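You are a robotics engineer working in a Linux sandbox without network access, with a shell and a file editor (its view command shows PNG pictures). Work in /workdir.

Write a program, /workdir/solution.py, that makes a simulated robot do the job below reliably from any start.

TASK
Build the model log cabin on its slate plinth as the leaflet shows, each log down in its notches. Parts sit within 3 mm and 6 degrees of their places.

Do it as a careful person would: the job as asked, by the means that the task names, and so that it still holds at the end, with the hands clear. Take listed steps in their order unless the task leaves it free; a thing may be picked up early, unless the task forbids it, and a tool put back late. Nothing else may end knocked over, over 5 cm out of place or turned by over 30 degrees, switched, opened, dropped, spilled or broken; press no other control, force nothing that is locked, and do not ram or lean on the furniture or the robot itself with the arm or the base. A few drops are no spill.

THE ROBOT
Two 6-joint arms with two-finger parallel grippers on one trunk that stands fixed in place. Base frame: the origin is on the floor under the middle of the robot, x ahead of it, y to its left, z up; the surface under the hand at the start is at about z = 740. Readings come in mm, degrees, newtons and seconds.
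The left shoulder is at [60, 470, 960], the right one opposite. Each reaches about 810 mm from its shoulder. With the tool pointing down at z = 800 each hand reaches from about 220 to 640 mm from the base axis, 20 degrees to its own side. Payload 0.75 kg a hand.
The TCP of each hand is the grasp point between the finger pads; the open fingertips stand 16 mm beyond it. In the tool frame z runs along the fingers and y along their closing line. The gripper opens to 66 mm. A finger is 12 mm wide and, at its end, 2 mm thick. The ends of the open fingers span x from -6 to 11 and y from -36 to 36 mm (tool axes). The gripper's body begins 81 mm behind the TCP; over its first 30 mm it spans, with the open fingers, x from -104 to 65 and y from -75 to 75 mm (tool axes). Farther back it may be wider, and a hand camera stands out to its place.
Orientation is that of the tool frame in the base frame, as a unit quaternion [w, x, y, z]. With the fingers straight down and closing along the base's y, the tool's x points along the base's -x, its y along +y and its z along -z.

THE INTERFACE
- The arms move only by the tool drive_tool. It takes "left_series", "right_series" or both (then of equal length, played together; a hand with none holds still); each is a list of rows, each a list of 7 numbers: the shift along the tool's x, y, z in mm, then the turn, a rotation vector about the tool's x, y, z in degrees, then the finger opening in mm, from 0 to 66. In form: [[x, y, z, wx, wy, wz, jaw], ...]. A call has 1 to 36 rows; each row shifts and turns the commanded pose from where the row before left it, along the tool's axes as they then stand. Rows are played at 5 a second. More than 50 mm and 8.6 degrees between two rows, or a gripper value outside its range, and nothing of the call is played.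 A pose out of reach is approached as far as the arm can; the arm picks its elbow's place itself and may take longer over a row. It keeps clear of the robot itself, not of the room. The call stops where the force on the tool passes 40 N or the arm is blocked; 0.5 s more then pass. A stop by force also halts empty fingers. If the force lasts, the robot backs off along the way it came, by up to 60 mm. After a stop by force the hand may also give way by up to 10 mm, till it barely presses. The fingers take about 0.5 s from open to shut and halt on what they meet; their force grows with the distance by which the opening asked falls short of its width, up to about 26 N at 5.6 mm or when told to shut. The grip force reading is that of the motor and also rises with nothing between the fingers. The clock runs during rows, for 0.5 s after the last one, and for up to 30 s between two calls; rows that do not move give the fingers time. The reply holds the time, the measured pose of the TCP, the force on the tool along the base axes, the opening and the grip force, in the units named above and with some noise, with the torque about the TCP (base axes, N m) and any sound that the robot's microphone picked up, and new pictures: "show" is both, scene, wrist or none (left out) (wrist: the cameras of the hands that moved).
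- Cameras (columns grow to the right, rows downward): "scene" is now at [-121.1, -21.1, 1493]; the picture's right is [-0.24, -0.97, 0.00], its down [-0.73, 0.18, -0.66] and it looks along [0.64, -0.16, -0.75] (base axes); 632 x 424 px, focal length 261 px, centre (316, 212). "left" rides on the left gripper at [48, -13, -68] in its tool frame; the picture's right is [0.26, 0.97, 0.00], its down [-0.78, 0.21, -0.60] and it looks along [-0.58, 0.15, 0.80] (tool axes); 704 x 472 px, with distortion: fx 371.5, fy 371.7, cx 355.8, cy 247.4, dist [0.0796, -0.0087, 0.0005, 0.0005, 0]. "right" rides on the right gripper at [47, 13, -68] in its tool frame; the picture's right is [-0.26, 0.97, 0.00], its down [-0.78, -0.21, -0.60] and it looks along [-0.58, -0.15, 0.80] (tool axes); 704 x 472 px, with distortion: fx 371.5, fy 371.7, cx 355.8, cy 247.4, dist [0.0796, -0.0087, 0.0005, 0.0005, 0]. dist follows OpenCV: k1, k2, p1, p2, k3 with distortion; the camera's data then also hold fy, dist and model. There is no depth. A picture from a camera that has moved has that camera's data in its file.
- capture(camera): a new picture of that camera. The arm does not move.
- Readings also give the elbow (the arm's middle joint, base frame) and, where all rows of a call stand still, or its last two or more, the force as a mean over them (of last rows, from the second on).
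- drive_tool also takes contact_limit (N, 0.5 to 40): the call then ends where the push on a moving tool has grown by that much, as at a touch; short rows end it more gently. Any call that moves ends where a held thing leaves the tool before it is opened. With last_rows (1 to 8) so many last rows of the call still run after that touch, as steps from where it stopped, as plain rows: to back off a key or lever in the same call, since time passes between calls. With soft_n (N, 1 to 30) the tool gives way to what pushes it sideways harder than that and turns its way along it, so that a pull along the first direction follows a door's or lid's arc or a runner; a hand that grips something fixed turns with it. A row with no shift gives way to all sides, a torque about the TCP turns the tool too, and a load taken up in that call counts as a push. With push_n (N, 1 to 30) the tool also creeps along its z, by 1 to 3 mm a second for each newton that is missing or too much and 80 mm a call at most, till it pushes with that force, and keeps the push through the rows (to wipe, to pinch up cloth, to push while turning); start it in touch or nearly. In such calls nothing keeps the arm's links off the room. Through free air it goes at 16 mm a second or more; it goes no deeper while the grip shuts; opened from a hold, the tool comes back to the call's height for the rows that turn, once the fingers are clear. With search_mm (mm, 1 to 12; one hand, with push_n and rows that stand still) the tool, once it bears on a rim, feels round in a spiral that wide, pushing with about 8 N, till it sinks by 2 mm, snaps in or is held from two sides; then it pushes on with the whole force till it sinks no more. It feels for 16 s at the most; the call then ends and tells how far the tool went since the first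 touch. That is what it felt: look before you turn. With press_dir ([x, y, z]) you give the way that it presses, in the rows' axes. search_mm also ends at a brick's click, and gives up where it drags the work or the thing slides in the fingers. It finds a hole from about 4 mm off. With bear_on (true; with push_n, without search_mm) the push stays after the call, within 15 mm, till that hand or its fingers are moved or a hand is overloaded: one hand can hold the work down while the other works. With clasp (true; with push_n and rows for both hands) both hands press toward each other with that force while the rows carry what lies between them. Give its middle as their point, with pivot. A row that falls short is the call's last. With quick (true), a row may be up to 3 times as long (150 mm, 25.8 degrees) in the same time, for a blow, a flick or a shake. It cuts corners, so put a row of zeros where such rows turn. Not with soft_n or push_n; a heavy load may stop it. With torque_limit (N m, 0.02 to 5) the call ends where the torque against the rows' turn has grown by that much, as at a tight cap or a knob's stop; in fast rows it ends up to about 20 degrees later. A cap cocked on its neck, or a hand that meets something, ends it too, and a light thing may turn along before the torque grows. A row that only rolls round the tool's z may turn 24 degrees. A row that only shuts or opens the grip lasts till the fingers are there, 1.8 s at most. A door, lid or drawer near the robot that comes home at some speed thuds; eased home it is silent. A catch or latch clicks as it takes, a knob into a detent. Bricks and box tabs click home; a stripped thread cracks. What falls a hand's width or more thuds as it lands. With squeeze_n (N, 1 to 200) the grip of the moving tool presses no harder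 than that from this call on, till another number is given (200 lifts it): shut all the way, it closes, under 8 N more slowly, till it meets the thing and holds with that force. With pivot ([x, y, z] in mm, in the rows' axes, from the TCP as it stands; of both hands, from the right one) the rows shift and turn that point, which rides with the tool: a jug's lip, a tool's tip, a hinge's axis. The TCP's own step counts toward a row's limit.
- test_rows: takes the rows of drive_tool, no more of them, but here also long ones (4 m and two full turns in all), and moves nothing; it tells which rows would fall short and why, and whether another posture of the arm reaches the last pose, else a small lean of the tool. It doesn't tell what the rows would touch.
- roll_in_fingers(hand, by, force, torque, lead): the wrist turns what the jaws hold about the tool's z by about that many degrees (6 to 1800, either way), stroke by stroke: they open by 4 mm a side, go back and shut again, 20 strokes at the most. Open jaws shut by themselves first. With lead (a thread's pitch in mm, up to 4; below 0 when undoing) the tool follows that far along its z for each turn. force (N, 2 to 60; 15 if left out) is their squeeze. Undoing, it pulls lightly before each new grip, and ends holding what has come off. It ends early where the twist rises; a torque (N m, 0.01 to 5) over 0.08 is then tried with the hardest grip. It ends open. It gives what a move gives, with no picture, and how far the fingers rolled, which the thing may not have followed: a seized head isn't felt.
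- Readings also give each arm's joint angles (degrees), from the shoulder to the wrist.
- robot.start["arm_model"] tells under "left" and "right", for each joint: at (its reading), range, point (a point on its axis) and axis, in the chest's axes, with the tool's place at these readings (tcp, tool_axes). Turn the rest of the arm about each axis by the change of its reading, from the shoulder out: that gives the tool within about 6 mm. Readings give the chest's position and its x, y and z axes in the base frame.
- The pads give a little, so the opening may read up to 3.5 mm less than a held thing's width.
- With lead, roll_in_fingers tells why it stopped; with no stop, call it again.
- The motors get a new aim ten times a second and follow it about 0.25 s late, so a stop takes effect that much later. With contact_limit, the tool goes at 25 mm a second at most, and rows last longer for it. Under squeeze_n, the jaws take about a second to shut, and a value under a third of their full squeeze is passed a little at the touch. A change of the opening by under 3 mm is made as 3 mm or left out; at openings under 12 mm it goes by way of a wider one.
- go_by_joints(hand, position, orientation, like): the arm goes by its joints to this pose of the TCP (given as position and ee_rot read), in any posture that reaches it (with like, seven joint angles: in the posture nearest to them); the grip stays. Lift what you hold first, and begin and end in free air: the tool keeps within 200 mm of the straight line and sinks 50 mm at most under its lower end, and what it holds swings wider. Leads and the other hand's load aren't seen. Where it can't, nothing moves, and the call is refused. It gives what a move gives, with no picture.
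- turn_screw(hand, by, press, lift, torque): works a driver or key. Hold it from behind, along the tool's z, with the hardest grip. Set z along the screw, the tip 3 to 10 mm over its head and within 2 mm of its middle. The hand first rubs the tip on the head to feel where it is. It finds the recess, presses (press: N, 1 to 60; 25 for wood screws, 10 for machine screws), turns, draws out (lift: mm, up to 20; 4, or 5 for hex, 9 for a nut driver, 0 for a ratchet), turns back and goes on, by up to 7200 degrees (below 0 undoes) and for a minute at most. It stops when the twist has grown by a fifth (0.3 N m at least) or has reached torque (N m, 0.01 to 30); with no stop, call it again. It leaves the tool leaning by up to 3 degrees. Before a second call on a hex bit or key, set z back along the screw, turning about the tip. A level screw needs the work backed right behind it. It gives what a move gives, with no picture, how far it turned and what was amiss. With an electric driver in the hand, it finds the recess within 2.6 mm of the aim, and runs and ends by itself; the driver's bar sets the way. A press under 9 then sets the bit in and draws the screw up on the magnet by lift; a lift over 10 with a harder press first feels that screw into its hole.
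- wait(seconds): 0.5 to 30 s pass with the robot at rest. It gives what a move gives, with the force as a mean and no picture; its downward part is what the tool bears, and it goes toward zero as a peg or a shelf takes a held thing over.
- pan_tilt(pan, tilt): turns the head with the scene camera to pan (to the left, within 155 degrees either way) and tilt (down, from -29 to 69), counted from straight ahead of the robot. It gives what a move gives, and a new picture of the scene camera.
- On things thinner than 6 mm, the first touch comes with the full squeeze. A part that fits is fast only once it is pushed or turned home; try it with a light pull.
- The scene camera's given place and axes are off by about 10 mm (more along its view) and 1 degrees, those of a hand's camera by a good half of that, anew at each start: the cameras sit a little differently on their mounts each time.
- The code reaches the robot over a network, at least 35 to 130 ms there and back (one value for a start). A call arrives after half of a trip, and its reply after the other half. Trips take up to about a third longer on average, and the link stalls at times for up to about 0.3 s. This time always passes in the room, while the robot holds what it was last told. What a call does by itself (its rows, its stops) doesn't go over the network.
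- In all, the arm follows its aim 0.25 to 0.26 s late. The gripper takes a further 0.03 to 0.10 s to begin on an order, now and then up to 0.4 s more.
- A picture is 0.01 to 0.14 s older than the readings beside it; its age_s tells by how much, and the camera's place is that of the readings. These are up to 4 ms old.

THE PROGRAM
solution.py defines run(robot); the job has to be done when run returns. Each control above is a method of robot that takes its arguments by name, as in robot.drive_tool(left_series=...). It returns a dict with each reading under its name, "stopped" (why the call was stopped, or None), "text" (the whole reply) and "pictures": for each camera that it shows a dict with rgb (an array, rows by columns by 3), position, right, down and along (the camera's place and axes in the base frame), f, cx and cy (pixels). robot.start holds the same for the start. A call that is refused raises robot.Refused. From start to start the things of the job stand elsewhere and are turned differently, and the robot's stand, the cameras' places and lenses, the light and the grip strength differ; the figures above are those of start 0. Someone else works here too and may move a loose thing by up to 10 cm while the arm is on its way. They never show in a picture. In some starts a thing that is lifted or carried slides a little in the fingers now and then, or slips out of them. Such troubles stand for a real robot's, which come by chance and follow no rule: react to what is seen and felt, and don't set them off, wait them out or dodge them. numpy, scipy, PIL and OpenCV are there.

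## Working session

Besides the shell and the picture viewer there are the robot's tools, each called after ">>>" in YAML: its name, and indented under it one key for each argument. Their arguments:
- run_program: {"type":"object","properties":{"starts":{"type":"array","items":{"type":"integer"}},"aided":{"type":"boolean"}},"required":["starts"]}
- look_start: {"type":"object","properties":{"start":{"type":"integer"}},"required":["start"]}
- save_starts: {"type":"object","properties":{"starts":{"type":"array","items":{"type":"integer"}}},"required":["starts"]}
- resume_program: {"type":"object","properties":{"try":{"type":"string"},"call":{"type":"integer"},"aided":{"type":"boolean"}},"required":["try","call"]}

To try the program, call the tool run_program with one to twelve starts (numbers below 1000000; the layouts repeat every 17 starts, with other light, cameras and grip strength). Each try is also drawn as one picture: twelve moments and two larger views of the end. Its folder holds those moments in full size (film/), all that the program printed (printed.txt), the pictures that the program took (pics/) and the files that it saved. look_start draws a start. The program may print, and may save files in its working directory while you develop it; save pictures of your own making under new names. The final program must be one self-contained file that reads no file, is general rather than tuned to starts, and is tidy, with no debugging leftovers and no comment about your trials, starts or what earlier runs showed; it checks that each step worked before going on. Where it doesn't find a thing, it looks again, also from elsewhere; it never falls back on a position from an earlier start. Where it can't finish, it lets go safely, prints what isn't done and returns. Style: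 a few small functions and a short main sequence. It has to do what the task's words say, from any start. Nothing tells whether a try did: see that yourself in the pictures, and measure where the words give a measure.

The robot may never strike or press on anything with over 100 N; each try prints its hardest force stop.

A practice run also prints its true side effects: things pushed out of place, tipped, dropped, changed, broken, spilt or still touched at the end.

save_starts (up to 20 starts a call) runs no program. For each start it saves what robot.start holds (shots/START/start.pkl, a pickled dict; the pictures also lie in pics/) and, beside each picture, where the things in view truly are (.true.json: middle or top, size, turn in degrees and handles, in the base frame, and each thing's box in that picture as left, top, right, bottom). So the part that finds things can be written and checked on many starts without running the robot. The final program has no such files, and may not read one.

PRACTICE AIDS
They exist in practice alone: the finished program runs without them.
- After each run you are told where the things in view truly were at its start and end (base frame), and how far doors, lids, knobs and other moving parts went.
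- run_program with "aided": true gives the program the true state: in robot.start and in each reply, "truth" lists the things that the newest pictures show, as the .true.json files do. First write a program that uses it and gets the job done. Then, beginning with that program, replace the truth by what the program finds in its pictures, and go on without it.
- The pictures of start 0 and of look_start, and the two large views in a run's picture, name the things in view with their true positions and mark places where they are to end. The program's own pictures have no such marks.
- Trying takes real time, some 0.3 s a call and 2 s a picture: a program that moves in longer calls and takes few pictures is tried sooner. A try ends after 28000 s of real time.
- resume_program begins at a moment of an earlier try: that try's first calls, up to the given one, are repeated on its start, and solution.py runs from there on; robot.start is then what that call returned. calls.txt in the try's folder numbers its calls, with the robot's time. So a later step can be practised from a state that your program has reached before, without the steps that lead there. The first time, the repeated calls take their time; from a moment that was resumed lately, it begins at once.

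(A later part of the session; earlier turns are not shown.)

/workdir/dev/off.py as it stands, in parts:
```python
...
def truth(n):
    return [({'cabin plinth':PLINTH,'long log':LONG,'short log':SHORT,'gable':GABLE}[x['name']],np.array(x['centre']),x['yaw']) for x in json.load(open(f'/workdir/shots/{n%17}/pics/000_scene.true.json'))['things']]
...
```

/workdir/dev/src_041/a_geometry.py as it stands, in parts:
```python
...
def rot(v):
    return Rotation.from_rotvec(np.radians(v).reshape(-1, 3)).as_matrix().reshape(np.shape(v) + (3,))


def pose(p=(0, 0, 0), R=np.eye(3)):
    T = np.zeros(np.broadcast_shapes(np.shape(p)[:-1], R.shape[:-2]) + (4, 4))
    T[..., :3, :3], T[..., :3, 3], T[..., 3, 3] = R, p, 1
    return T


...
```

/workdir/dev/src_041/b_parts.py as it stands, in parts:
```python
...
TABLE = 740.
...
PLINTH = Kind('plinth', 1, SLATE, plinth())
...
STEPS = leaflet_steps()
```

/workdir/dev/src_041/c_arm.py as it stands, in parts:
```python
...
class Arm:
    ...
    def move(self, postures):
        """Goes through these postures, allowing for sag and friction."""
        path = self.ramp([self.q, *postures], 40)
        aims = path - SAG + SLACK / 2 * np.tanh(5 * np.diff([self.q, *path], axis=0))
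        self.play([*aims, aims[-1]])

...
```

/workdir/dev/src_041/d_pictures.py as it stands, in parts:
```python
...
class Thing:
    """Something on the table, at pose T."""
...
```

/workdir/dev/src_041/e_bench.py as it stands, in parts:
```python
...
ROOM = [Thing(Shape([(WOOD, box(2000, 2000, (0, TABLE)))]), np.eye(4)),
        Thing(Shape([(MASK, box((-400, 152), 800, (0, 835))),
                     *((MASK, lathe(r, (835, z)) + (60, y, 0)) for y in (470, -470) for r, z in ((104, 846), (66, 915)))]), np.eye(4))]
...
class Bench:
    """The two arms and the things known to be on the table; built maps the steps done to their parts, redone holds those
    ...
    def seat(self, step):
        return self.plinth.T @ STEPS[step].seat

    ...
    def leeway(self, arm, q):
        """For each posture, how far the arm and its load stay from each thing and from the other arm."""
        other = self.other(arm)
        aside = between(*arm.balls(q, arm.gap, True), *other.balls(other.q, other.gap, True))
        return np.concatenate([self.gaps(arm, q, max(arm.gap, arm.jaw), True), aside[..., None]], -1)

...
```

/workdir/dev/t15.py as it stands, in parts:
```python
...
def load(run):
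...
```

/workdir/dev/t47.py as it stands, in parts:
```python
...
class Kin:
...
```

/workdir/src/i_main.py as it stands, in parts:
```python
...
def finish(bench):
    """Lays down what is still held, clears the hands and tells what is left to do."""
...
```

```bash
cd /workdir; cat src/h_skills.py
```

```text
# ---------------------------------------------------------------- handling the parts

SLIDING = np.array([1, 0, 1, 0, 1, 0])  # the ways in which a part can shift and turn between the fingers
PEG = 8  # a part that goes deeper than this into its seat fits it closely


def lag(owed, step, gone):
    """How far the aim has run ahead since the tool last followed it freely."""
    return 0 if gone > max(.6 * step, .8) else max(owed + step - gone, 0)


def steer(arm, goal, way, stride, within=np.inf, point=PAD, press=12):
    """Creeps along the way, in steps that shrink to the stride, till a point of the tool is at the goal and that nearly
    in line, or till the aim has run press mm ahead. Returns how far the tool stays short."""
    (ahead, off), owed = arm.to_go(goal, way, point), 0
    for _ in range(20):
        if owed > press or ahead < .25 * stride + .3 and norm(off[:3]) < within:
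            break
        step, before = np.clip(ahead, 0, max(stride, .35 * ahead)), ahead
        arm.creep(step * way, off, point)
        ahead, off = arm.to_go(goal, way, point)
        owed, within = lag(owed, step, before - ahead), within * (1.12 if step < 1 else 1)
        P('    creep %.1f -> %.1f owed %.1f' % (step, ahead, owed), off) ##
    return ahead


def withdraw(arm, way, distance, slowly=10, aside=0):
    """Moves away, slowly and straight for the first mm."""
    start = arm.pose
    arm.take_up_slack(way)
    steer(arm, pose(slowly * way) @ start, way, 3)
    if steer(arm, pose(distance * way + aside) @ start, way, distance / 2, press=20) > 20:
        raise Failed(f'the {arm.name} hand does not come free')


def sink(arm, target, touch):
    """Lowers the load till it is just above the target, or the aim runs touch mm ahead of it. A peg that catches on the
    rim feels round in a spiral till it goes in, and then keeps to that line; other parts would drag the cabin along,
    and stop."""
    entry, point, goal = arm.load.kind.entry, arm.hold[:3, 3], target @ inv(arm.hold)
    arm.take_up_slack(-Z)
    steer(arm, raised(goal, entry + 7), -Z, 3, 1.2, point)
    ahead, owed, caught, aside, inside = arm.to_go(goal, -Z, point)[0], 0, 0, 0 * X, entry < PEG
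    for _ in range(90):
        limit = touch if ahead < entry + 2.5 else 8
        caught = caught + 1 if owed > limit else caught * (entry > PEG)
        if ahead < 1.8 or caught > (2 if entry < PEG else 40) or owed > limit and not entry / 4 < ahead < entry + 8:
            break
        if owed > limit and not inside:
            aside = rot(140 * caught ** .5 * Z) @ X * .35 * (caught - 1) ** .5
        step, before = np.clip(limit + .5 - owed, .1, 1.4), ahead
        arm.creep(-step * Z, arm.to_go(pose(aside) @ goal, -Z, point)[1], point)
        ahead, off = arm.to_go(goal, -Z, point)
        owed = lag(owed, step, before - ahead)
        if ahead < entry - 4 and not inside:
            aside, inside = -off[:3], True
        P('    sink %.1f -> %.1f owed %.1f caught %d' % (step, ahead, owed, caught), off, aside[:2], Rec.last[arm.name + '_wrist_force']) ##
    P('  SUNK %.1f caught %d' % (ahead, caught), arm.to_go(goal, -Z, point)[1]) ##


def slid(hold, slide):
    return nudge(pose(PAD), slide * SLIDING) @ pose(-PAD) @ hold


def grasp(arm, part, grip, tool, T):
    """Goes in along the fingers to the part, which is at T, shuts them, and checks that they hold it."""
    goal, width = T @ tool, part.kind.widths[grip]
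    arm.take_up_slack(goal[:3, 2])
    steer(arm, back(goal, 20), goal[:3, 2], 8, 1.5)
    if steer(arm, goal, goal[:3, 2], 3, press=7) < 7.5:
        arm.set_jaw(0)
    P('  gap', arm.gap, width) ##
    if not -4.5 < arm.gap - width < 3:
        let_go(arm, max(arm.gap, width + 8), 60)
        raise Failed(f'the fingers missed the {part.kind.name}')
    usual, holds = inv(part.kind.tools[0, grip]), inv(arm.pose) @ T @ part.kind.alike
    hold = holds[apart(part.kind, holds, usual).argmin()]
    arm.load, arm.grip, arm.hold = part, grip, slid(usual, offset(hold @ inv(usual) @ pose(PAD), pose(PAD)))


def let_go(arm, jaw, distance):
    arm.load = None
    arm.set_jaw(jaw)
    withdraw(arm, -arm.pose[:3, 2], distance)


def refit_load(arm, views, things, tries, unsure=()):
    """Finds from the views how the load sits in the fingers, also trying whether it has slid. An unsure view's own
    place is fitted along with it."""
    part, tool, fits = arm.load, views[0].tool, []
    unknowns = {part: doubt([5, .3, 3, 1, 4, .6], tool[:3, :3])} | {view: doubt([2.5] * 3 + [.5] * 3 + [.2]) for view in unsure}
    while len(fits) < tries and (len(fits) < 4 or max(f[0] for f in fits) < SEEN):
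        part.T = tool @ slid(arm.hold, RANDOM.normal([0, 0, 5, 0, 0, 0], [6, 0, 7, 0, 8, 0]) * bool(fits))
        for view in unsure:
            view.error = np.zeros(7)
        share = fit(views, things, unknowns, [(14, 8), (6, 4), (3, 2), (1.2,)], [part])[part]
        fits.append((share - apart(part.kind, part.T, tool @ arm.hold) / 250, part.T, views[-1].error))
    share, part.T, views[-1].error = max(fits, key=lambda f: f[0])
    P('  hold %.2f %.2f' % (fits[0][0], share), offset(inv(tool) @ part.T, arm.hold), *(v.error for v in unsure), 'call', Rec.n) ##
    if share < GLIMPSED:
        raise Failed(f'the {part.kind.name} does not show in the hand')
    arm.hold = inv(tool) @ part.T


def pick(bench, parts, seat):
    """Picks one of these parts up; returns the arm that holds it."""
    for _ in range(4):
        part, arm, grip, tool = plan_pick(bench, parts, seat)
        bench.travel(arm, arm.solve(back(part.T @ tool, 60)))
        before, views = part.T, [bench.snap(arm)]
        share = try_sides(part, views, bench.things, 8, LEVEL)
        P('  seen %.2f' % share, offset(part.T, before), 'call', Rec.n) ##
        if share < GLIMPSED or part.kind in LOGS and try_lengths(part, views, bench.things, [part.kind], range(-30, 31, 15)):
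            break
        if apart(part.kind, part.T @ part.kind.alike, before).min() < 6:
            grasp(arm, part, grip, tool, part.T)
            withdraw(arm, Z, 50, part.kind.entry + 4)
            return arm
        bench.travel(arm, arm.home)
    raise Failed(f'the {part.kind.name} is not where it was')


def hand_over(bench, giver, worth):
    """Passes the part to the other hand; returns that arm."""
    taker, part = bench.other(giver), giver.load
    posture, grip, tool = plan_pass(bench, giver, worth)
    bench.travel(giver, posture)
    taker.jaw = part.kind.widths[grip] + 20
    bench.travel(taker, taker.solve(back(part.T @ tool, 90)))
    taker.move([taker.solve(back(part.T @ tool, 55))])
    own, facing = bench.snap(giver), bench.snap(taker)
    reckoned = facing.T
    refit_load(giver, [own, facing], bench.things, 20, [facing])
    grasp(taker, part, grip, tool, reckoned @ inv(facing.T) @ part.T)
    let_go(giver, giver.gap + 20, 80)
    bench.travel(giver, giver.home)
    return taker


def rise(kind, T, seat):
    """How far the highest corner stands above its place."""
    return (apply(T, kind.corners) - apply(seat, kind.corners))[:, 2].max()


def bearing_seat(bench, step):
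    """The step's seat as the parts that bear it now stand, with the play in the notches used to bring it home."""
    kind, seat, bearers = STEPS[step].kind, bench.seat(step), STEPS[step].bearers
    drifts = [bench.built[s].T @ inv(bench.seat(s)) for s in bearers]
    if len(drifts) < 2:
        return drifts[0] @ seat if drifts else seat
    spots = apply(seat, np.clip(apply(inv(seat), [bench.seat(s)[:3, 3] for s in bearers]), kind.low, kind.high))
    moves, levers = np.array([apply(*pair) for pair in zip(drifts, spots)]) - spots, spots - spots.mean(0)
    drift = LEVEL * np.r_[moves.mean(0), np.degrees(np.cross(levers, moves).sum(0)) / (levers ** 2).sum()]
    return nudge(seat, drift - np.clip(drift, -.4, .4))


def take_aim(bench, step, twin, side_view, tries):
    """From the carrying hand's own view and the other's from the side, finds how the part sits in the fingers, and
    where its seat and its place in the leaflet are as that arm reckons."""
    arm = bench.other(side_view.arm)
    view = bench.snap(arm)
    reckoned, views = view.T, {view: doubt([1.2, 1.2, 1, .25, .25, .3, .2]), side_view: doubt([5, 5, 5, 1, 1, 1, .2])}
    marks = [t for t in bench.cabin if t.kind in (PLINTH, ROOF)]
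    share = max(fit([side_view], bench.things, {side_view: views[side_view]}, [(14, 8), (6, 4), (3, 2)], marks).values())
    if share < GLIMPSED or norm(side_view.error[:3]) > 9:
        raise Failed('the plinth is not where it was')
    parts = {part: doubt(.5 * LEVEL) for part in bench.built.values()}
    fit(views, bench.things, views | parts, [(5, 3), (3, 2), (1.2,)], bench.cabin)
    P('  cabin %.2f' % share, view.error[:6], side_view.error[:6]) ##
    shift = reckoned @ inv(view.T)
    side_view.error[:6] = offset(shift @ side_view.T, side_view.arm.camera(side_view.q, side_view.arm.error))
    refit_load(arm, [view, side_view], bench.things, tries)
    seats = shift @ np.array([bearing_seat(bench, step), bench.seat(step)]) @ twin
    P('  aim: vs nominal', offset(arm.hold, inv(arm.load.kind.tools[0, arm.grip])), 'seat', inplinth(bench, seats[0], seats[1]), 'part', inplinth(bench, arm.load.T, seats[1]), 'rise %.1f' % rise(arm.load.kind, arm.load.T, seats[0])) ##
    return seats


def hover(bench, arm, seat, front):
    """Brings the held part over its seat; returns which of its alike ways round it is to go in."""
    kind = arm.load.kind
    costs = seating(bench, arm, arm.load, seat @ kind.alike @ inv(arm.hold), kind.widths[arm.grip])
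    if costs.min() > HOPELESS:
        raise Failed(f'there is no room to set the {kind.name} in')
    twin = kind.alike[costs.argmin()]
    arm.resync()
    bench.travel(arm, arm.solve(pose(10 * front) @ raised(seat @ twin, kind.entry + 36) @ inv(arm.hold)))
    return twin


def place(bench, arm, step):
    """Lowers the held part into its seat. Once it is seen to be in, it is brought to its very place, just short of
    bearing there, which also draws the cabin straight, and let go. The door comes in from the front."""
    part, kind, other = arm.load, arm.load.kind, bench.other(arm)
    front = -bench.plinth.T[:3, 1] * (kind is DOOR)
    twin = hover(bench, arm, bench.seat(step), front)
    sights = np.vstack([apply(t.T, t.kind.skin[0][:40]) for t in (part, bench.plinth)])
    sides = [s * arm.pose[:3, 1] + .4 * Z + .6 * front for s in (1, -1)]
    for side_view in bench.look(sights, (230, 270, 320, 380), sides, [other]):
        P('  watch', other.q, arm.pose[:3, :3].T @ (side_view.T[:3, 3] - part.middle)) ##
        for touch in (2.3, 3.5, 4.7):
            seat, _ = take_aim(bench, step, twin, side_view, 20)
            try:
                sink(arm, seat, touch)
                seat, very_place = take_aim(bench, step, twin, bench.snap(other), 1)
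                if rise(kind, part.T, seat) < 3 + kind.entry / 7:
                    steer(arm, raised(very_place, .8) @ inv(arm.hold), -Z, 1, .4, press=2)
                    P('  STRAIGHTENED', inplinth(bench, part.T, very_place)) ##
                    let_go(arm, kind.widths[arm.grip] + 16, 45 + kind.entry)
                    part.T = part.T @ inv(twin)
                    return
            finally:
                if arm.load:
                    withdraw(arm, Z, 36, kind.entry + 2, 10 * front)
            side_view = bench.snap(other)
    raise Failed(f'the {kind.name} does not go in')


def put_down(bench, arm):
    """Lays the held part on a free spot of the table."""
    kind, n = arm.load.kind, 3000
    R = rot(RANDOM.uniform(0, 360, (n, 1)) * Z) @ RANDOM.choice(kind.rests, n) @ RANDOM.choice(kind.alike, n)[:, :3, :3]
    spots = RANDOM.uniform((270, -400, FLOORS[2]), (520, 400, FLOORS[2]), (n, 3)) + bench.plinth.T[1, 3] * Y
    tools = pose(spots - (R[:, 2] @ kind.corners.T).min(1)[:, None] * Z, R) @ inv(arm.hold)
    cost = strain(arm.solve(np.array([tools, raised(tools, 40)]))).max(0) + 6 * (1 + tools[:, 2, 2])
    k = np.argsort(cost)[:400]
    gaps = bench.gaps(arm, arm.solve(tools[k]), arm.gap + 16, True)
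    tool = tools[k[np.argmin(cost[k] + crowding(gaps).sum(1) + np.maximum(30 - gaps, 0).sum(1) / 3)]]
    bench.travel(arm, arm.solve(raised(tool, 40)))
    arm.take_up_slack(-Z)
    steer(arm, tool, -Z, 8)
    steer(arm, raised(tool, -20), -Z, 3, press=3)
    let_go(arm, arm.gap + 16, 45)
```

```bash
cd /workdir; cat src/build.py; cat src/x_rec.py; cat dev/score.py; diff <(cat dev/final_041.py) solution.py; df -h /workdir | tail -1; free -m; ls runs | tail
```

```text
"""build.py [final | extra files...]: concatenates the sources; lines ending in ## are dev-only."""
import sys,glob,os
os.chdir(os.path.dirname(os.path.abspath(__file__)))
s=''.join(open(f).read() for f in sorted(glob.glob('[a-w]_*.py')))
if sys.argv[1:]==['final']:
    s=''.join(l for l in s.splitlines(True) if not l.rstrip().endswith('##'))
elif sys.argv[1:2]==['resume']:
    s+=open('x_rec.py').read()+'''
def run(robot):
    Rec.n = %s
    bench = restore('/workdir/runs/%s/bench_%s.pkl', Rec(robot)); bench.troubles = []; [a.read(robot.start) for a in bench.arms]
    assemble(bench)
'''%(sys.argv[3],sys.argv[2],sys.argv[3])+''.join(open(f).read() for f in sys.argv[4:])
else:
    s+=''.join(open(f).read() for f in ['x_rec.py']+sys.argv[1:])
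compile(s,'solution.py','exec');open('../solution.py','w').write(s);print(s.count('\n'),'lines')


import pickle, time, os, traceback
cv2.setNumThreads(1)
np.set_printoptions(suppress=True, linewidth=200, precision=2)
_OUT = None
TROUBLES = 9
def P(*a):
    global _OUT
    _OUT = _OUT or open('out.txt', 'w')
    print(*a, file=_OUT, flush=True)
class Rec:
    n = time = 0
    def __init__(s, robot):
        s.r = robot; s.start = robot.start; s.Refused = robot.Refused; s.f = open('rec.pkl', 'wb'); s.put('start', {}, s.start)
    def put(s, name, k, r):
        r = dict(r); r['pictures'] = {c: dict(p, rgb=cv2.imencode('.png', p['rgb'])[1]) for c, p in r.get('pictures', {}).items()}
        if name == 'capture':
            os.makedirs('st', exist_ok=True); pickle.dump(r.pop('pictures')[k['camera']] | dict(name=k['camera']), open('st/%d.pic' % Rec.n, 'wb'))
        pickle.dump((name, k, r), s.f); s.f.flush()
    def __getattr__(s, name):
        def call(**k):
            r = getattr(s.r, name)(**k); Rec.n += 1; Rec.last = r; Rec.time = r.get('time', Rec.time); s.put(name, k, r); return r
        return call
NAMED = {k.name: k for k in KINDS + list(STANDS.values())}
FIXED = dict(r0=ROOM[0], r1=ROOM[1], unseen=UNSEEN, site=SITE)
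class Pk(pickle.Pickler):
    def persistent_id(s, o):
        if isinstance(o, Kind): return o.name
        if isinstance(o, Rec): return 'robot'
        if o is ROOM: return 'room'
        if isinstance(o, list) and o and getattr(o[0], 'ndim', 0) == 3: return 'colours'
        if isinstance(o, (Thing, Shape)) and o in FIXED.values(): return next(k for k in FIXED if FIXED[k] is o)
        if isinstance(o, type) and o.__name__ in ('Bench', 'Arm', 'Thing', 'View'): return o.__name__
def checkpoint(bench):
    Pk(open('bench_%d.pkl' % Rec.n, 'wb')).dump(bench)
def note(bench):
    os.makedirs('st', exist_ok=True); Pk(open('st/%d.pkl' % Rec.n, 'wb')).dump(bench)
def restore(path, robot):
    u = type('U', (pickle.Unpickler,), dict(persistent_load=lambda s, k: (NAMED | FIXED | dict(colours=[0] * 6, robot=robot, room=ROOM, Bench=Bench, Arm=Arm, Thing=Thing, View=View))[k]))
    return u(open(path, 'rb')).load()
Arm.joints = [0] * 7; Bench.redone = set()
def inplinth(bench, A, B):
    return offset(inv(bench.plinth.T) @ A, inv(bench.plinth.T) @ B)
_run = run
def run(robot):
    try: _run(robot)
    except Exception: P('CRASH', traceback.format_exc())
"""score.py RUNPREFIX: summary per run: troubles, my final estimates, true errors (aided)"""
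import sys,re,glob,pickle,numpy as np
def truth_errors(d):
    try: f=open(d+'/rec.pkl','rb')
    except OSError: return ''
    T=[]
    try:
        while True:
            n,k,r=pickle.load(f)
            if n=='capture' and 'truth' in r: T.append(r['truth'])
    except Exception: pass
    if not T: return ''
    seats={}
    for c in range(1,7):
        for j,s in enumerate((1,-1)): seats[2*c-2+j]=('short log',58*s,0,756.65+10*c,90) if c%2 else ('long log',0,40.15*s,756.65+10*c,0)
    seats|={12:('door',0,-58.7,786,0),13:('gable',58,0,840,90),14:('gable',-58,0,840,90),15:('long log',0,0,851.6,0),16:('roof',0,0,858,0),17:('chimney',52,0,900.3,0),18:('flag',-97.1,-84.4,823,None)}
    out={}
    for t in T:
        p=[x for x in t if 'plinth' in x['name']]
        if not p: continue
        p=p[0];a=np.radians(p['yaw']);R=np.array([[np.cos(a),np.sin(a),0],[-np.sin(a),np.cos(a),0],[0,0,1]])
        for s,(name,x,y,z,yaw) in seats.items():
            for o in t:
                if name in o['name']:
                    e=R@(np.array(o['centre'])-[*p['centre'][:2],0])-[x,y+12.3,z]
                    if np.linalg.norm(e)<9: out[s]=(np.linalg.norm(e),0 if yaw is None else abs((o['yaw']-p['yaw']-yaw+45)%90-45),o['tilt'],e)
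    return 'TRUE '+' '.join('%.1f'%out[s][0] if s in out else '-' for s in range(19))+' | yaw<=%d tilt<=%d'%(max(o[1] for o in out.values()),max(min(o[2],abs(180-o[2])) for o in out.values())) if out else ''
for d in sorted(glob.glob('/workdir/runs/%s*'%sys.argv[1]),key=lambda s:(s.split('_')[0],int(s.split('start')[-1]))):
    L=open(d+'/out.txt').read().splitlines();off={};step=-1;tr=[];retry=[];sunk=0
    for l in L:
        if l.startswith('STEP'): step=int(l.split()[1]);sunk=0
        if l.startswith('INSPECT'): off[int(l.split()[1])]=float(re.search(r'off (\S+)',l)[1])
        if l.startswith('TROUBLE'): tr.append('%d:%s'%(step,l[8:].replace('the ','').strip()[:70]))
        if 'SUNK' in l:
            sunk+=1
            if sunk>1: retry.append(step)
    print(d.split('/')[-1],'L%d'%(int(d.split('start')[-1])%17),L[-1][:60],'| retries',retry,'| straightened',sum('STRAIGHT' in l for l in L),'| passes',sum(l.startswith('pass') for l in L))
    print('   MINE',' '.join('%.1f'%off[s] if s in off else '-' for s in range(19)))
    t=truth_errors(d)
    if t: print('  ',t)
    if tr: print('  ',' ; '.join(tr))
1443,1448c1443,1446
< def place(bench, arm, step):
<     """Lowers the held part into its seat. Once it is seen to be in, it is brought to its very place, just short of
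<     bearing there, which also draws the cabin straight, and let go. The door comes in from the front."""
<     part, kind, seat, other = arm.load, arm.load.kind, bench.seat(step), bench.other(arm)
<     width, front = kind.widths[arm.grip], -bench.plinth.T[:3, 1] * (kind is DOOR)
<     costs = seating(bench, arm, part, seat @ kind.alike @ inv(arm.hold), width)
---
> def hover(bench, arm, seat, front):
>     """Brings the held part over its seat; returns which of its alike ways round it is to go in."""
>     kind = arm.load.kind
>     costs = seating(bench, arm, arm.load, seat @ kind.alike @ inv(arm.hold), kind.widths[arm.grip])
1453a1452,1460
>     return twin
> 
> 
> def place(bench, arm, step):
>     """Lowers the held part into its seat. Once it is seen to be in, it is brought to its very place, just short of
>     bearing there, which also draws the cabin straight, and let go. The door comes in from the front."""
>     part, kind, other = arm.load, arm.load.kind, bench.other(arm)
>     front = -bench.plinth.T[:3, 1] * (kind is DOOR)
>     twin = hover(bench, arm, bench.seat(step), front)
1461c1468
<                 seat, true_place = take_aim(bench, step, twin, bench.snap(other), 1)
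---
>                 seat, very_place = take_aim(bench, step, twin, bench.snap(other), 1)
1463,1464c1470,1471
<                     steer(arm, raised(true_place, .8) @ inv(arm.hold), -Z, 1, .4, press=2)
<                     let_go(arm, width + 16, 45 + kind.entry)
---
>                     steer(arm, raised(very_place, .8) @ inv(arm.hold), -Z, 1, .4, press=2)
>                     let_go(arm, kind.widths[arm.grip] + 16, 45 + kind.entry)
1618a1626,1635
> def stand_aside(bench):
>     """Takes each hand well away from the plinth, to its own side."""
>     for arm, plinth in itertools.product(bench.arms, bench.all(PLINTH)):
>         out = np.sign(arm.shoulder[1]) * Y
>         distance = 300 - (arm.pose[:3, 3] - plinth.middle) @ out
>         if distance > 0:
>             with suppress(Failed, bench.robot.Refused):
>                 bench.travel(arm, arm.solve(pose(distance * out) @ arm.pose))
> 
> 
1626a1644
>     stand_aside(bench)
/dev/vda        252G  2.5G   79G   4% /
               total        used        free      shared  buff/cache   available
Mem:            3984         353        3459          13         406        3631
Swap:              0           0           0
040_start183
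041_start177
041_start178
041_start179
041_start180
041_start181
041_start184
041_start185
041_start186
041_start187
```

```bash
cd /workdir; cat dev/off.py; cat dev/t47.py; cat src/e_bench.py
```

```text
import sys,pickle,json,types,time;sys.path.insert(0,'/workdir')
import solution as S
from solution import *
from vw import grid
S.P=print
def records(run):
    f=open(f'/workdir/runs/{run}/rec.pkl','rb')
    while True:
        try: name,k,r=pickle.load(f)
        except EOFError: return
        for p in r.get('pictures',{}).values(): p['rgb']=cv2.imdecode(p['rgb'],1)
        yield name,k,r
def truth(n):
    return [({'cabin plinth':PLINTH,'long log':LONG,'short log':SHORT,'gable':GABLE}[x['name']],np.array(x['centre']),x['yaw']) for x in json.load(open(f'/workdir/shots/{n%17}/pics/000_scene.true.json'))['things']]
def draw(v,things,k=1):
    im=cv2.resize(np.clip(v.rgb[:,:,::-1]*1.15,0,255).astype(np.uint8),None,fx=k,fy=k,interpolation=cv2.INTER_CUBIC);sc=v.scene(things)
    for t in sc:
        p,o,a,b=v.outline(t,sc)
        for uv,m,m2 in zip(v.pixels(p),a,b): cv2.circle(im,tuple(np.round(((uv+.5)*k-.5)*8).astype(int).tolist()),6,(0,255,0) if m!=m2 else (255,128,0),-1,cv2.LINE_AA,3)
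    return im
def pics(run):
    return {i:r['pictures'][k['camera']] for i,(n,k,r) in enumerate(records(run)) if n=='capture'}
import glob,os
def rebuild(run,calls,at=None):
    """views at these calls from the checkpoints"""
    cps=sorted(int(f.split('_')[-1][:-4]) for f in glob.glob(f'/workdir/runs/{run}/bench_*.pkl'));B={};out={}
    f=open(f'/workdir/runs/{run}/rec.pkl','rb')
    for i in range(max(calls)+1):
        n,k,r=pickle.load(f)
        if 'left_ee_rot' in r: last=r
        if i in calls and n=='capture':
            c=at or max([c for c in cps if c<i] or cps[:1])
            if c not in B: B[c]=restore(f'/workdir/runs/{run}/bench_{c}.pkl',None)
            b=B[c];[a.read(last) for a in b.arms];a=b.arms[k['camera']=='left'];p=r['pictures'][a.name];p['rgb']=cv2.imdecode(p['rgb'],1)
            out[i]=b,View(p,a,b.other(a))
    return out

def view_at(run,n):
    b=restore(f'/workdir/runs/{run}/st/{n}.pkl',None);p=pickle.load(open(f'/workdir/runs/{run}/st/{n}.pic','rb'));p['rgb']=cv2.imdecode(p['rgb'],1)
    a=b.arms[p['name']=='left'];return b,View(p,a,b.other(a))
def shots(run): return sorted(int(os.path.basename(f)[:-4]) for f in glob.glob(f'/workdir/runs/{run}/st/*.pic'))
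import functools
@functools.cache
def new_balance(run,name):
    C=[]
    for n in shots(run):
        p=pickle.load(open(f'/workdir/runs/{run}/st/{n}.pic','rb'))
        if p['name']==name: C.append(cv2.blur(cv2.imdecode(p['rgb'],1).astype(np.float32),(5,5))[::5,::5])
        if len(C)==6: break
    return white_balance(np.vstack(C))
def view_at(run,n):
    b=restore(f'/workdir/runs/{run}/st/{n}.pkl',None);p=pickle.load(open(f'/workdir/runs/{run}/st/{n}.pic','rb'));p['rgb']=cv2.imdecode(p['rgb'],1)
    a=b.arms[p['name']=='left']
    if shots(run)[0]<10: a.balance=new_balance(run,a.name)
    return b,View(p,a,b.other(a))
"""offline smoke test with a kinematic robot"""
import sys,re;sys.path.insert(0,'/workdir/dev')
from off import *
os.chdir('/tmp')
class Kin:
    Refused=KeyError
    def __init__(s,b): s.b=b;b.robot=s;s.T={a.name:a.fk(a.aim) for a in b.arms};s.g={a.name:a.gap for a in b.arms};[setattr(a,'robot',s) for a in b.arms]
    def r(s):
        r=dict(stopped=None)
        for a in s.b.arms:
            T=a.fk(a.ik(s.T[a.name])+SAG);h=a.name;r|={h+'_position':T[:3,3],h+'_ee_rot':np.roll(Rotation.from_matrix(T[:3,:3]).as_quat(),1),h+'_finger_gap':max(s.g[h],19 if s.g[h]==0 else 0),h+'_wrist_force':0,h+'_joint angles':[0]*7}
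        Rec.last=r;return r
    def drive_tool(s,**k):
        for h in s.T:
            for row in k.get(h+'_series',[]): s.T[h]=s.T[h]@pose(row[:3],rot(row[3:6]));s.g[h]=row[6]
        return s.r()
    def go_by_joints(s,**k): return s.r()
    def test_rows(s,**k): return {}
if __name__=='__main__':
    run='025_start26';N=shots(run);n=max(k for k in N if k<912);b,v=view_at(run,n);Kin(b);S.P=lambda *a:a[0][:4]!='    ' and print(*a)
    g=next(a for a in b.arms if a.load)
    for _ in range(3): plan_pass(b,g,np.minimum(*[x[b.other(g)] for x in prospects(b,g.load,b.seat(len(b.built)))]))
    stand_back(b);print([a.at_home for a in b.arms])
    b.room=[*ROOM,UNSEEN,Thing(SITE,b.plinth.T)];note(b);b.room=ROOM
    b,v=view_at('025_start21',507);Kin(b);a=v.arm;print(b.leeway(a,a.q).min());S.P=print;steer(a,raised(a.pose,.8)@pose(X),-Z,1,.4,a.hold[:3,3],2);a.load=None;stand_back(b);print([a.at_home for a in b.arms])


# ---------------------------------------------------------------- the bench: what is known, and moving about in it

ROOM = [Thing(Shape([(WOOD, box(2000, 2000, (0, TABLE)))]), np.eye(4)),
        Thing(Shape([(MASK, box((-400, 152), 800, (0, 835))),
                     *((MASK, lathe(r, (835, z)) + (60, y, 0)) for y in (470, -470) for r, z in ((104, 846), (66, 915)))]), np.eye(4))]
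KEEP_OFF = Thing(Shape([(MASK, box((-400, 178), 800, (0, 828))),  # where the robot lets no hand go, by its readings
                        *((MASK, lathe(113, (0, 865)) + (60, y, 0)) for y in (470, -470))]), np.eye(4))
UNSEEN = Thing(Shape([(MASK, box(2000, 2000, (0, 880))), (MASK, box((560, 2000), 2000, (0, 1030)))]), np.eye(4))
SITE = Shape([(MASK, box(120, (-107, 83), (0, 185)))])  # the room that the finished cabin takes
GAZES = [(lean, rot(rot(way * Z) @ (lean * X)) @ rot(spin * Z) @ rot(180 * Y)) for spin in range(0, 360, 30)
         for lean, way in [(0, 0), *itertools.product((20, 40, 60, 80), range(0, 360, 30))]]


class Bench:
    """The two arms and the things known to be on the table; built maps the steps done to their parts, redone holds those
    that once failed their inspection, and troubles tells for each trouble how many steps were done by then."""

    def __init__(self, robot):
        self.robot, self.arms = robot, [Arm(robot, 'right'), Arm(robot, 'left')]
        self.things, self.room, self.built, self.redone, self.troubles = [], [*ROOM, UNSEEN], {}, set(), []

    def other(self, arm):
        return self.arms[arm is self.arms[0]]

    def all(self, kind):
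        return [thing for thing in self.things if thing.kind is kind]

    @property
    def plinth(self):
        return self.all(PLINTH)[0]

    @property
    def cabin(self):
        return [self.plinth, *self.built.values()]

    @property
    def loose(self):
        return [thing for thing in self.things if thing.kind.grips and thing not in self.built.values()]

    @property
    def to_do(self):
        return [step for step in range(len(STEPS)) if step not in self.built]

    @property
    def setbacks(self):
        return self.troubles.count(len(self.built))

    def seat(self, step):
        return self.plinth.T @ STEPS[step].seat

    def strike_off(self, step):
        """Takes a step as not done, along with all that rest on it."""
        self.built.pop(step, None)
        for above in [s for s in self.built if step in STEPS[s].bearers]:
            self.strike_off(above)

    def on_site(self, thing):
        return Thing(SITE, self.plinth.T).distance([thing.middle])[0] < 0

    def gaps(self, arm, q, jaw, loaded=False, things=None):
        """For each posture, how far the arm stays from each thing."""
        hand, balls = hand_balls(jaw), arm.balls(q, jaw, loaded)
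        gaps = [thing.clearance(*balls) for thing in (things or self.things) + self.room if thing is not arm.load]
        return np.stack([*gaps, KEEP_OFF.clearance(apply(arm.fk(q), hand[:, :3]), hand[:, 3])], -1)

    def leeway(self, arm, q):
        """For each posture, how far the arm and its load stay from each thing and from the other arm."""
        other = self.other(arm)
        aside = between(*arm.balls(q, arm.gap, True), *other.balls(other.q, other.gap, True))
        return np.concatenate([self.gaps(arm, q, max(arm.gap, arm.jaw), True), aside[..., None]], -1)

    def route(self, arm, goal):
        """Postures that lead to the goal with room to spare: as low as may be, or else by some detour. A load goes
        straight if it can, so that it stays over the table."""
        up, ends, tried = np.array([0, -1, 0, 0, 1, 0]), np.array([arm.q, goal]), []
        arcs = [ends + rise * up for rise in (0, 5, 10, 16, 24, 34)]
        detours = [np.linspace(*ends, 3) + RANDOM.uniform(0, 20, (3, 1)) * up + RANDOM.normal(0, [[5], [15], [5]], (3, 6))
                   for _ in range(60)]
        need = np.minimum(14, self.leeway(arm, ends).min(0) - 1)
        for way in [arm.straight(arc) for arc in arcs[:4] if arm.load] + arcs + detours:
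            way = [*np.clip(way, LOWEST - 4, HIGHEST + 4), goal]
            tried.append((self.leeway(arm, arm.ramp([arm.q, *way], 18)).min(0), way))
            if (tried[-1][0] > need).all():
                break
        leeway, way = max(tried, key=lambda t: min(t[0] - need))
        if len(tried) > 6 - 2 * bool(arm.load) or leeway.min() < 8: P('  route', arm.name, len(tried), 'leeway %.1f need %.1f short %.1f' % (leeway.min(), need.min(), max(need - leeway))) ##
        if (leeway < np.minimum(need - 2, 2)).any():
            raise Failed(f'there is no clear way for the {arm.name} arm')
        return way

    def travel(self, arm, goal):
        """Moves an arm to a posture; the other one goes home first if it is in the way."""
        other = self.other(arm)
        near = between(*arm.balls(np.linspace(arm.q, goal, 8), 66), *other.balls(other.q, 66)).min() < 90
        if near and not other.load and not other.at_home:
            other.move(self.route(other, other.home))
        arm.move(self.route(arm, goal))

    def go_home(self):
        for arm in self.arms:
            if not arm.at_home:
                self.travel(arm, arm.home)
            arm.resync()

    def snap(self, arm):
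        picture = self.robot.capture(camera=arm.name)['pictures'][arm.name]
        if len(arm.colours) < 6:
            arm.colours.append(cv2.blur(picture['rgb'].astype(np.float32), (5, 5))[::5, ::5])
            arm.balance = white_balance(np.vstack(arm.colours))
        note(self) ##
        return View(picture, arm, self.other(arm))

    def screened(self, point, eyes):
        """Whether the parts built around the point, or the robot's trunk, hide it from each eye."""
        screens = [t for t in (*self.built.values(), Thing(ROOM[1].kind, pose(12 * Z))) if t.distance([point], -np.inf)[0] > 0]
        return sum(t.kind.cast(pose(-point) @ t.T, eyes - point)[0] < 1 for t in screens) > np.zeros(len(eyes))

    def viewpoint(self, arm, target, distance, side):
        """The cost and posture of the best look at the target points from that far, as nearly as may be from that side."""
        leans, turns = map(np.array, zip(*GAZES))
        sight_line, other, points = arm.eye[:3, :3] @ unit(np.array([0, -.27, 1])), self.other(arm), np.atleast_2d(target)
        tools = pose(points.mean(0) - turns @ (arm.eye[:3, 3] + distance * sight_line), turns)
        q, (x, y, z) = arm.solve(tools), apply(inv(tools @ arm.eye), points).T
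        hidden = (np.abs(y) > .6 * z) | (np.abs(x) > np.where(y < -.1 * z, .9 * z, .33 * z + .4 * y))
        cost = (strain(q) / 2 + (leans / 35) ** 2 + np.abs(q - arm.q).max(1) / 300 + distance / 40 + 4 * bool(arm.load)
                + 25 * (1 + turns @ sight_line @ unit(side)) + 20 * hidden.mean(0))
        k = np.argsort(cost)[:120]
        cost[k] += 20 * np.mean([self.screened(point, (tools[k] @ arm.eye)[:, :3, 3]) for point in points[::3]], 0)
        cost[k] += 100 * (self.gaps(arm, q[k], 66, True).min(1) < 16)
        cost[k] += 100 * bool(other.load) * (between(*arm.balls(q[k], 66), *other.balls(other.q, 66, True)) < 50)
        return cost[k].min(), q[k[cost[k].argmin()]]

    def look(self, target, distances, sides, arms=None):
        """A list with one view of the target, from the best of these distances and sides; empty if no arm gets there."""
        options = itertools.product(arms or self.arms, np.atleast_1d(distances), np.atleast_2d(sides))
        (cost, q), arm = min(((self.viewpoint(arm, target, *rest), arm) for arm, *rest in options), key=lambda o: o[0][0])
        if cost > 100:
            return []
        arm.jaw = arm.jaw if arm.load else 66.
        self.travel(arm, q)
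        return [self.snap(arm)]


def between(centres, radii, other_centres, other_radii):
    """The least distance between two sets of balls; the first may be a stack of sets."""
    d = cdist(centres.reshape(-1, 3), other_centres) - other_radii
    return (d.min(1).reshape(centres.shape[:-1]) - radii).min(-1)


def side(bearing, slant=22):
    return rot(bearing * Z) @ rot(slant * Y) @ Z
```

```bash
cd /workdir; cat src/c_arm.py
```

```text
# ---------------------------------------------------------------- the arms

LOWEST, HIGHEST = np.array([-170, -60, 18, -165, 12, -168]), np.array([170, 76, 160, 165, 120, 168])
SAG = np.array([0, 1.1, .2, 0, 0, 0])  # how far a joint hangs behind its aim
SLACK = np.array([.6, 1.3, .7, .3, .3, .3])  # how far a joint's aim must turn back before the joint follows
BODY = np.array([(x, y, -99, 23) for x in (-20, 20) for y in range(-58, 59, 29)]
                + [(50, -8, -76, 24), (50, 8, -76, 24), (-50, 0, -112, 35), (-78, 0, -108, 35), (-70, 0, -140, 35),
                   (0, 0, -135, 48), (0, 0, -170, 48), (0, 0, -205, 45)])


def hand_balls(gap):
    """Balls (x, y, z, radius) in the tool frame that cover the hand."""
    balls = []
    for back in (1.2, 4, 8, 13, 20, 29, 40, 54, 70, 86):
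        radius, half = min(1.05 + .215 * back, 14), max(8.5, 5.5 + .282 * back)
        balls += [(2.6 - .04 * back + x * (half - .8 * radius), y * (gap / 2 + radius), 16 - back, radius)
                  for x in (-1, 0, 1) for y in (-1, 1)]
    return np.vstack([balls, BODY])


def strain(q):
    """What a posture costs: more near full stretch or a straight wrist, infinite beyond the joints' ranges."""
    cost = (np.maximum(55 - q[..., 2], 0) / 15) ** 2 + (np.maximum(30 - q[..., 4], 0) / 15) ** 2 + (q[..., 5] / 160) ** 6
    return np.where(((q > LOWEST) & (q < HIGHEST)).all(-1), cost, np.inf)


class Arm:
    """One arm. q holds the joint angles as read and aim as commanded; error is what the pictures have taught about
    the arm's base, the zeros of its joints and the camera's mount."""

    def __init__(self, robot, name):
        self.robot, self.name = robot, name
        model = robot.start['arm_model'][name]
        points = np.vstack([np.array(model['point'])[[1, 3, 5]], model['tcp']])
        self.shoulder = points[0] + robot.start['chest position']
        self.lengths = norm(np.diff(points, axis=0), axis=1)
        self.error, self.jaw = np.zeros(18), 66.
        self.load = self.grip = self.hold = None
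        self.read(robot.start)
        self.aim = self.q
        self.mount = inv(self.pose) @ camera_pose(robot.start['pictures'][name])
        self.colours, self.balance = [], None
        self.home = self.ik(pose((340, .68 * self.shoulder[1], 980), rot(180 * Y)))

    def elbow_and_wrist(self, q):
        a = np.radians(q)[..., None]
        out = np.cos(a[..., 0, :]) * X + np.sin(a[..., 0, :]) * Y
        upper, fore = (np.sin(t) * out + np.cos(t) * Z for t in (a[..., 1, :], a[..., 1, :] + a[..., 2, :]))
        elbow = self.shoulder + self.lengths[0] * upper
        return elbow, elbow + self.lengths[1] * fore

    def fk(self, q):
        wrist = rot(q[..., 3:4] * X) @ rot(q[..., 4:5] * Y) @ rot(q[..., 5:] * X)
        R = rot(q[..., :1] * Z) @ rot((q[..., 1:2] + q[..., 2:3] - 90) * Y) @ wrist @ rot(90 * Y)
        return pose(self.elbow_and_wrist(q)[1] + self.lengths[2] * R[..., 2], R)

    def ik(self, T):
        upper, fore, hand = self.lengths
        w = T[..., :3, 3] - hand * T[..., :3, 2] - self.shoulder
        bend = np.arccos(np.clip(((w ** 2).sum(-1) - upper ** 2 - fore ** 2) / (2 * upper * fore), -1, 1))
        lean = np.arctan2(norm(w[..., :2], axis=-1), w[..., 2]) - np.arctan2(fore * np.sin(bend), upper + fore * np.cos(bend))
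        q = np.degrees(np.stack([np.arctan2(w[..., 1], w[..., 0]), lean, bend], -1))
        R = rot((90 - q[..., 1:2] - q[..., 2:]) * Y) @ rot(-q[..., :1] * Z) @ T[..., :3, :3] @ rot(-90 * Y)
        wrist = [np.arctan2(R[..., 1, 0], -R[..., 2, 0]), np.arccos(np.clip(R[..., 0, 0], -1, 1)),
                 np.arctan2(R[..., 0, 1], R[..., 0, 2])]
        return np.concatenate([q, np.degrees(np.stack(wrist, -1))], -1)

    def base(self, error):
        return nudge(pose(self.shoulder), error) @ pose(-self.shoulder)

    def camera(self, q, error):
        return self.base(error) @ self.fk(q + error[..., 6:12]) @ nudge(np.eye(4), error[..., 12:]) @ self.mount

    def tool(self, q):
        """Where the tool truly is at these readings."""
        return self.base(self.error) @ self.fk(q + self.error[6:12])

    def solve(self, T):
        """The readings at which the tool truly is at T."""
        return self.ik(inv(self.base(self.error)) @ T) - self.error[6:12]

    @property
    def eye(self):
        return nudge(np.eye(4), self.error[12:]) @ self.mount

    @property
    def pose(self):
        return self.tool(self.q)

    @property
    def at_home(self):
        return norm(self.q - self.home) < 6

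    def balls(self, q, gap, loaded=False):
        """Centres, for each posture, and radii of balls that cover the hand, the forearm and maybe the load."""
        hand = hand_balls(gap)
        if loaded and self.load:
            hand = np.vstack([hand, np.c_[apply(self.hold, self.load.kind.skin[0][:150]), np.full(150, 2)]])
        forearm = np.linspace(*self.elbow_and_wrist(q), 7, axis=-2)[..., 1:-1, :]
        return np.concatenate([apply(self.tool(q), hand[:, :3]), forearm], -2), np.r_[hand[:, 3], [40] * 5]

    def read(self, reply):
        facing = Rotation.from_quat(np.roll(reply[self.name + '_ee_rot'], -1)).as_matrix()
        self.q = self.ik(pose(reply[self.name + '_position'], facing))
        self.gap, self.joints = reply[self.name + '_finger_gap'], reply[self.name + '_joint angles']
        if self.load:
            self.load.T = self.pose @ self.hold

    def ramp(self, postures, stride=45):
        """Steps, each short enough for one row, from the first of these postures through the others."""
        path = []
        for a, b in itertools.pairwise(postures):
            T = self.fk(np.linspace(a, b, 11))
            shift, swing = 10 * norm(offset(T[1:], T[:-1]).reshape(-1, 2, 3), axis=2).max(0)
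            path += list(np.linspace(a, b, 2 + int(max(shift, 5.5 * swing, 4 * np.abs(b - a).max()) / stride))[1:])

    def straight(self, ends):
        """Postures between two ends that turn the wrist evenly and keep the tool near the straight line."""
        q, line = np.linspace(*ends, 5), np.linspace(*self.fk(ends)[:, :3, 3], 5)
        for _ in range(8):
            q[:, :3] += (self.ik(pose(line, self.fk(q)[:, :3, :3])) - q)[:, :3] / 2
        return q

    def rows(self, path):
        T = self.fk(np.array([self.aim, *path]))
        steps = offset(inv(T[:-1]) @ T[1:], np.eye(4)).round(5)
        return {self.name + '_series': np.c_[steps, np.full(len(path), self.jaw)].tolist()}

    def play(self, aims, stride=45):
        """Drives through these aims, and checks that nothing stopped the arm and that the load is still held."""
        path = self.ramp([self.aim, *aims], stride)
        for first in range(0, len(path), 36):
            leg = path[first:first + 36]
            reply = self.robot.drive_tool(**self.rows(leg))
            self.read(reply)
            self.aim = self.q - SAG if reply['stopped'] else leg[-1]
            if reply['stopped']: P('STOPPED', reply['text']) ##
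            if self.load and self.gap < self.load.kind.widths[self.grip] / 3:
                self.load = None
                raise Failed(f'the {self.name} hand lost its part')
            if reply['stopped']:
                raise Failed(f'the {self.name} arm stopped: {reply["stopped"]}')

    def move(self, postures):
        """Goes through these postures, allowing for sag and friction."""
        path = self.ramp([self.q, *postures], 40)
        aims = path - SAG + SLACK / 2 * np.tanh(5 * np.diff([self.q, *path], axis=0))
        self.play([*aims, aims[-1]])

    def set_jaw(self, gap):
        self.jaw = float(np.clip(gap, 0, 66))
        self.play([self.aim] * 2)

    def resync(self):
        """Makes sure that the robot's aim is the one reckoned here, which a stop or a row cut short leaves in doubt."""
        T = self.fk(self.aim)
        facing = np.roll(Rotation.from_matrix(T[:3, :3]).as_quat(), 1).tolist()
        with suppress(self.robot.Refused):
            self.read(self.robot.go_by_joints(hand=self.name, position=T[:3, 3].tolist(), orientation=facing, like=self.joints))
            P('    resync', self.name, self.aim - self.q) ##

    def allows(self, postures):
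        """Whether the robot would go through these postures without meeting itself."""
        path = self.ramp([self.aim, *postures])
        return not any('fall short' in key for key in self.robot.test_rows(**self.rows(path[::-len(path) // 30][::-1])))

    def to_go(self, goal, way, point):
        """How far a point of the tool has yet to go along the way, and the nudge that would bring it into line."""
        off = offset(goal @ pose(point), self.pose @ pose(point))
        return off[:3] @ way, off - np.r_[(off[:3] @ way) * way, 0, 0, 0]

    def take_up_slack(self, way):
        """Turns the aims of the big joints till each one that a move along the way needs has begun to follow."""
        onward = (self.solve(pose(way) @ self.pose) - self.q) * [1, 1, 1, 0, 0, 0]
        behind = np.sign(onward) * (np.abs(onward) > .06)
        for _ in range(12):
            if not behind.any():
                break
            step, before = .2 * SLACK + np.maximum(behind * (self.q - SAG - self.aim), 0), self.q
            self.play([self.aim + step * behind])
            P('    slack', behind[:3], self.aim - self.q, self.pose[:3, 3]) ##
            behind *= behind * (self.q - before) < .4 * step

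    def creep(self, step, off, point):
        """One short step that also makes up for a part of the nudge off. Friction holds the big joints back, so
        small errors are left to the wrist."""
        aim = self.tool(self.aim) @ pose(point)
        lever, axis = aim[:3, 3] - self.elbow_and_wrist(self.aim)[1], aim[:3, 2]
        spin = (off[3:] @ axis) * axis
        tilt = unit(off[3:] - spin) * max(norm(off[3:] - spin) - .6, 0)
        lean = .7 * np.degrees(np.cross(lever, off[:3])) / (lever @ lever)
        mend = .75 * off if norm(off[:3]) > 2.2 else .45 * np.r_[off[:3], spin + tilt + lean]
        self.play([self.solve(nudge(pose(step) @ aim, mend) @ pose(-point))], 8)
```

```bash
cd /workdir/src && python build.py && cd .. && cat > dev/t100.py <<'E'
import sys;sys.path.insert(0,'/workdir/dev')
from off import *
from t47 import Kin
for n in range(17):
    st=pickle.load(open(f'/workdir/shots/{n}/start.pkl','rb'))
    b=Bench(types.SimpleNamespace(start=st));Kin(b);b.room=ROOM
    k,c,yaw=[t for t in truth(n) if t[0] is PLINTH][0]
    b.things=[Thing(PLINTH,pose((c[0],c[1],TABLE),rot(yaw*Z)))]
    for s,S_ in enumerate(STEPS): b.things.append(Thing(S_.kind,b.seat(s)));b.built[s]=b.things[-1]
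    for a in b.arms[::-1]: a.move([a.home])
    finish(b)
    print(n,c,b.built[18].middle,[a.pose[:3,3].round() for a in b.arms],[b.leeway(a,a.q)[:20].min().round() for a in b.arms])
E
export OMP_NUM_THREADS=1 OPENBLAS_NUM_THREADS=1; python dev/t100.py
```

```text
1732 lines
    resync right [-0.  -1.1 -0.2  0.   0.  -0. ]
    resync left [ 0.  -1.1 -0.2 -0.  -0.   0. ]
The cabin is built.
END [] call 0
0 [ 436. -211.  757.] [ 343.46 -121.63  823.12] [array([ 340., -512.,  980.]), array([340., 320., 980.])] [np.float64(139.0), np.float64(334.0)]
    resync right [-0.  -1.1 -0.2  0.  -0.  -0. ]
    resync left [ 0.  -1.1 -0.2 -0.   0.  -0. ]
The cabin is built.
END [] call 0
1 [ 416. -189.  757.] [ 311.91 -264.62  823.12] [array([ 340., -501.,  980.]), array([340., 320., 980.])] [np.float64(166.0), np.float64(335.0)]
    resync right [-0.  -1.1 -0.2 -0.  -0.   0. ]
    resync left [-0.  -1.1 -0.2  0.  -0.   0. ]
The cabin is built.
END [] call 0
2 [ 451. -311.  757.] [ 556.39 -237.21  823.12] [array([ 340., -599.,  980.]), array([340., 320., 980.])] [np.float64(165.0), np.float64(426.0)]
    resync right [-0.  -1.1 -0.2  0.  -0.  -0. ]
    resync left [ 0.  -1.1 -0.2  0.   0.   0. ]
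The cabin is built.
END [] call 0
3 [ 379. -323.  757.] [ 296.31 -224.44  823.12] [array([ 340., -623.,  980.]), array([340., 320., 980.])] [np.float64(149.0), np.float64(440.0)]
    resync right [ 0.  -1.1 -0.2 -0.   0.   0. ]
    resync left [-0.  -1.1 -0.2  0.  -0.  -0. ]
The cabin is built.
END [] call 0
4 [ 431. -220.  757.] [ 344.92 -124.39  823.12] [array([ 340., -520.,  980.]), array([340., 320., 980.])] [np.float64(147.0), np.float64(340.0)]
    resync right [-0.  -1.1 -0.2 -0.  -0.  -0. ]
    resync left [ 0.  -1.1 -0.2 -0.   0.  -0. ]
The cabin is built.
END [] call 0
5 [ 395. -306.  757.] [ 489.09 -393.75  823.12] [array([ 340., -605.,  980.]), array([340., 320., 980.])] [np.float64(133.0), np.float64(425.0)]
    resync right [ 0.  -1.1 -0.2  0.   0.   0. ]
    resync left [ 0.  -1.1 -0.2 -0.  -0.   0. ]
The cabin is built.
END [] call 0
6 [ 404. -131.  757.] [ 481.42 -233.75  823.12] [array([ 340., -432.,  980.]), array([340., 320., 980.])] [np.float64(141.0), np.float64(263.0)]
    resync right [ 0.  -1.1 -0.2 -0.   0.   0. ]
    resync left [-0.  -1.1 -0.2  0.  -0.  -0. ]
The cabin is built.
END [] call 0
7 [ 371. -173.  757.] [ 280.02 -263.97  823.12] [array([ 340., -485.,  980.]), array([340., 319., 980.])] [np.float64(158.0), np.float64(329.0)]
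    resync right [ 0.  -1.1 -0.2 -0.  -0.   0. ]
    resync left [ 0.  -1.1 -0.2 -0.  -0.   0. ]
The cabin is built.
END [] call 0
8 [ 415. -318.  757.] [ 316.45 -235.3   823.12] [array([ 340., -620.,  980.]), array([340., 320., 980.])] [np.float64(134.0), np.float64(438.0)]
    resync right [ 0.  -1.1 -0.2 -0.  -0.  -0. ]
    resync left [-0.  -1.1 -0.2 -0.   0.  -0. ]
The cabin is built.
END [] call 0
9 [ 401. -227.  757.] [ 310.03 -136.02  823.12] [array([ 340., -528.,  980.]), array([340., 320., 980.])] [np.float64(144.0), np.float64(347.0)]
    resync right [ 0.  -1.1 -0.2  0.   0.   0. ]
    resync left [-0.  -1.1 -0.2  0.   0.  -0. ]
The cabin is built.
END [] call 0
10 [ 462. -230.  757.] [ 381.04 -130.01  823.12] [array([ 340., -530.,  980.]), array([340., 320., 980.])] [np.float64(152.0), np.float64(343.0)]
    resync right [-0.  -1.1 -0.2  0.   0.  -0. ]
    resync left [ 0.  -1.1 -0.2 -0.  -0.   0. ]
The cabin is built.
END [] call 0
11 [ 409. -223.  757.] [ 488.21 -121.62  823.12] [array([ 340., -511.,  980.]), array([340., 320., 980.])] [np.float64(136.0), np.float64(355.0)]
    resync right [-0.  -1.1 -0.2  0.   0.   0. ]
    resync left [-0.  -1.1 -0.2  0.   0.  -0. ]
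The cabin is built.
END [] call 0
12 [ 473. -310.  757.] [ 397.38 -205.91  823.12] [array([ 340., -609.,  980.]), array([340., 320., 980.])] [np.float64(157.0), np.float64(413.0)]
    resync right [ 0.  -1.1 -0.2 -0.  -0.  -0. ]
    resync left [ 0.  -1.1 -0.2 -0.   0.   0. ]
The cabin is built.
END [] call 0
13 [ 398. -229.  757.] [ 315.31 -130.44  823.12] [array([ 340., -529.,  980.]), array([340., 320., 980.])] [np.float64(149.0), np.float64(346.0)]
    resync right [ 0.  -1.1 -0.2 -0.  -0.  -0. ]
    resync left [ 0.  -1.1 -0.2 -0.   0.  -0. ]
The cabin is built.
END [] call 0
14 [ 427. -117.  757.] [339.26 -22.9  823.12] [array([ 340., -417.,  980.]), array([340., 320., 980.])] [np.float64(146.0), np.float64(256.0)]
    resync right [-0.  -1.1 -0.2  0.  -0.  -0. ]
    resync left [ 0.  -1.1 -0.2 -0.   0.  -0. ]
The cabin is built.
END [] call 0
15 [ 382. -184.  757.] [ 294.25 -278.09  823.12] [array([ 340., -496.,  980.]), array([340., 320., 980.])] [np.float64(154.0), np.float64(340.0)]
    resync right [ 0.  -1.1 -0.2 -0.  -0.   0. ]
    resync left [ 0.  -1.1 -0.2 -0.  -0.   0. ]
The cabin is built.
END [] call 0
16 [ 447. -215.  757.] [ 375.06 -108.34  823.12] [array([ 340., -514.,  980.]), array([340., 320., 980.])] [np.float64(156.0), np.float64(315.0)]
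```

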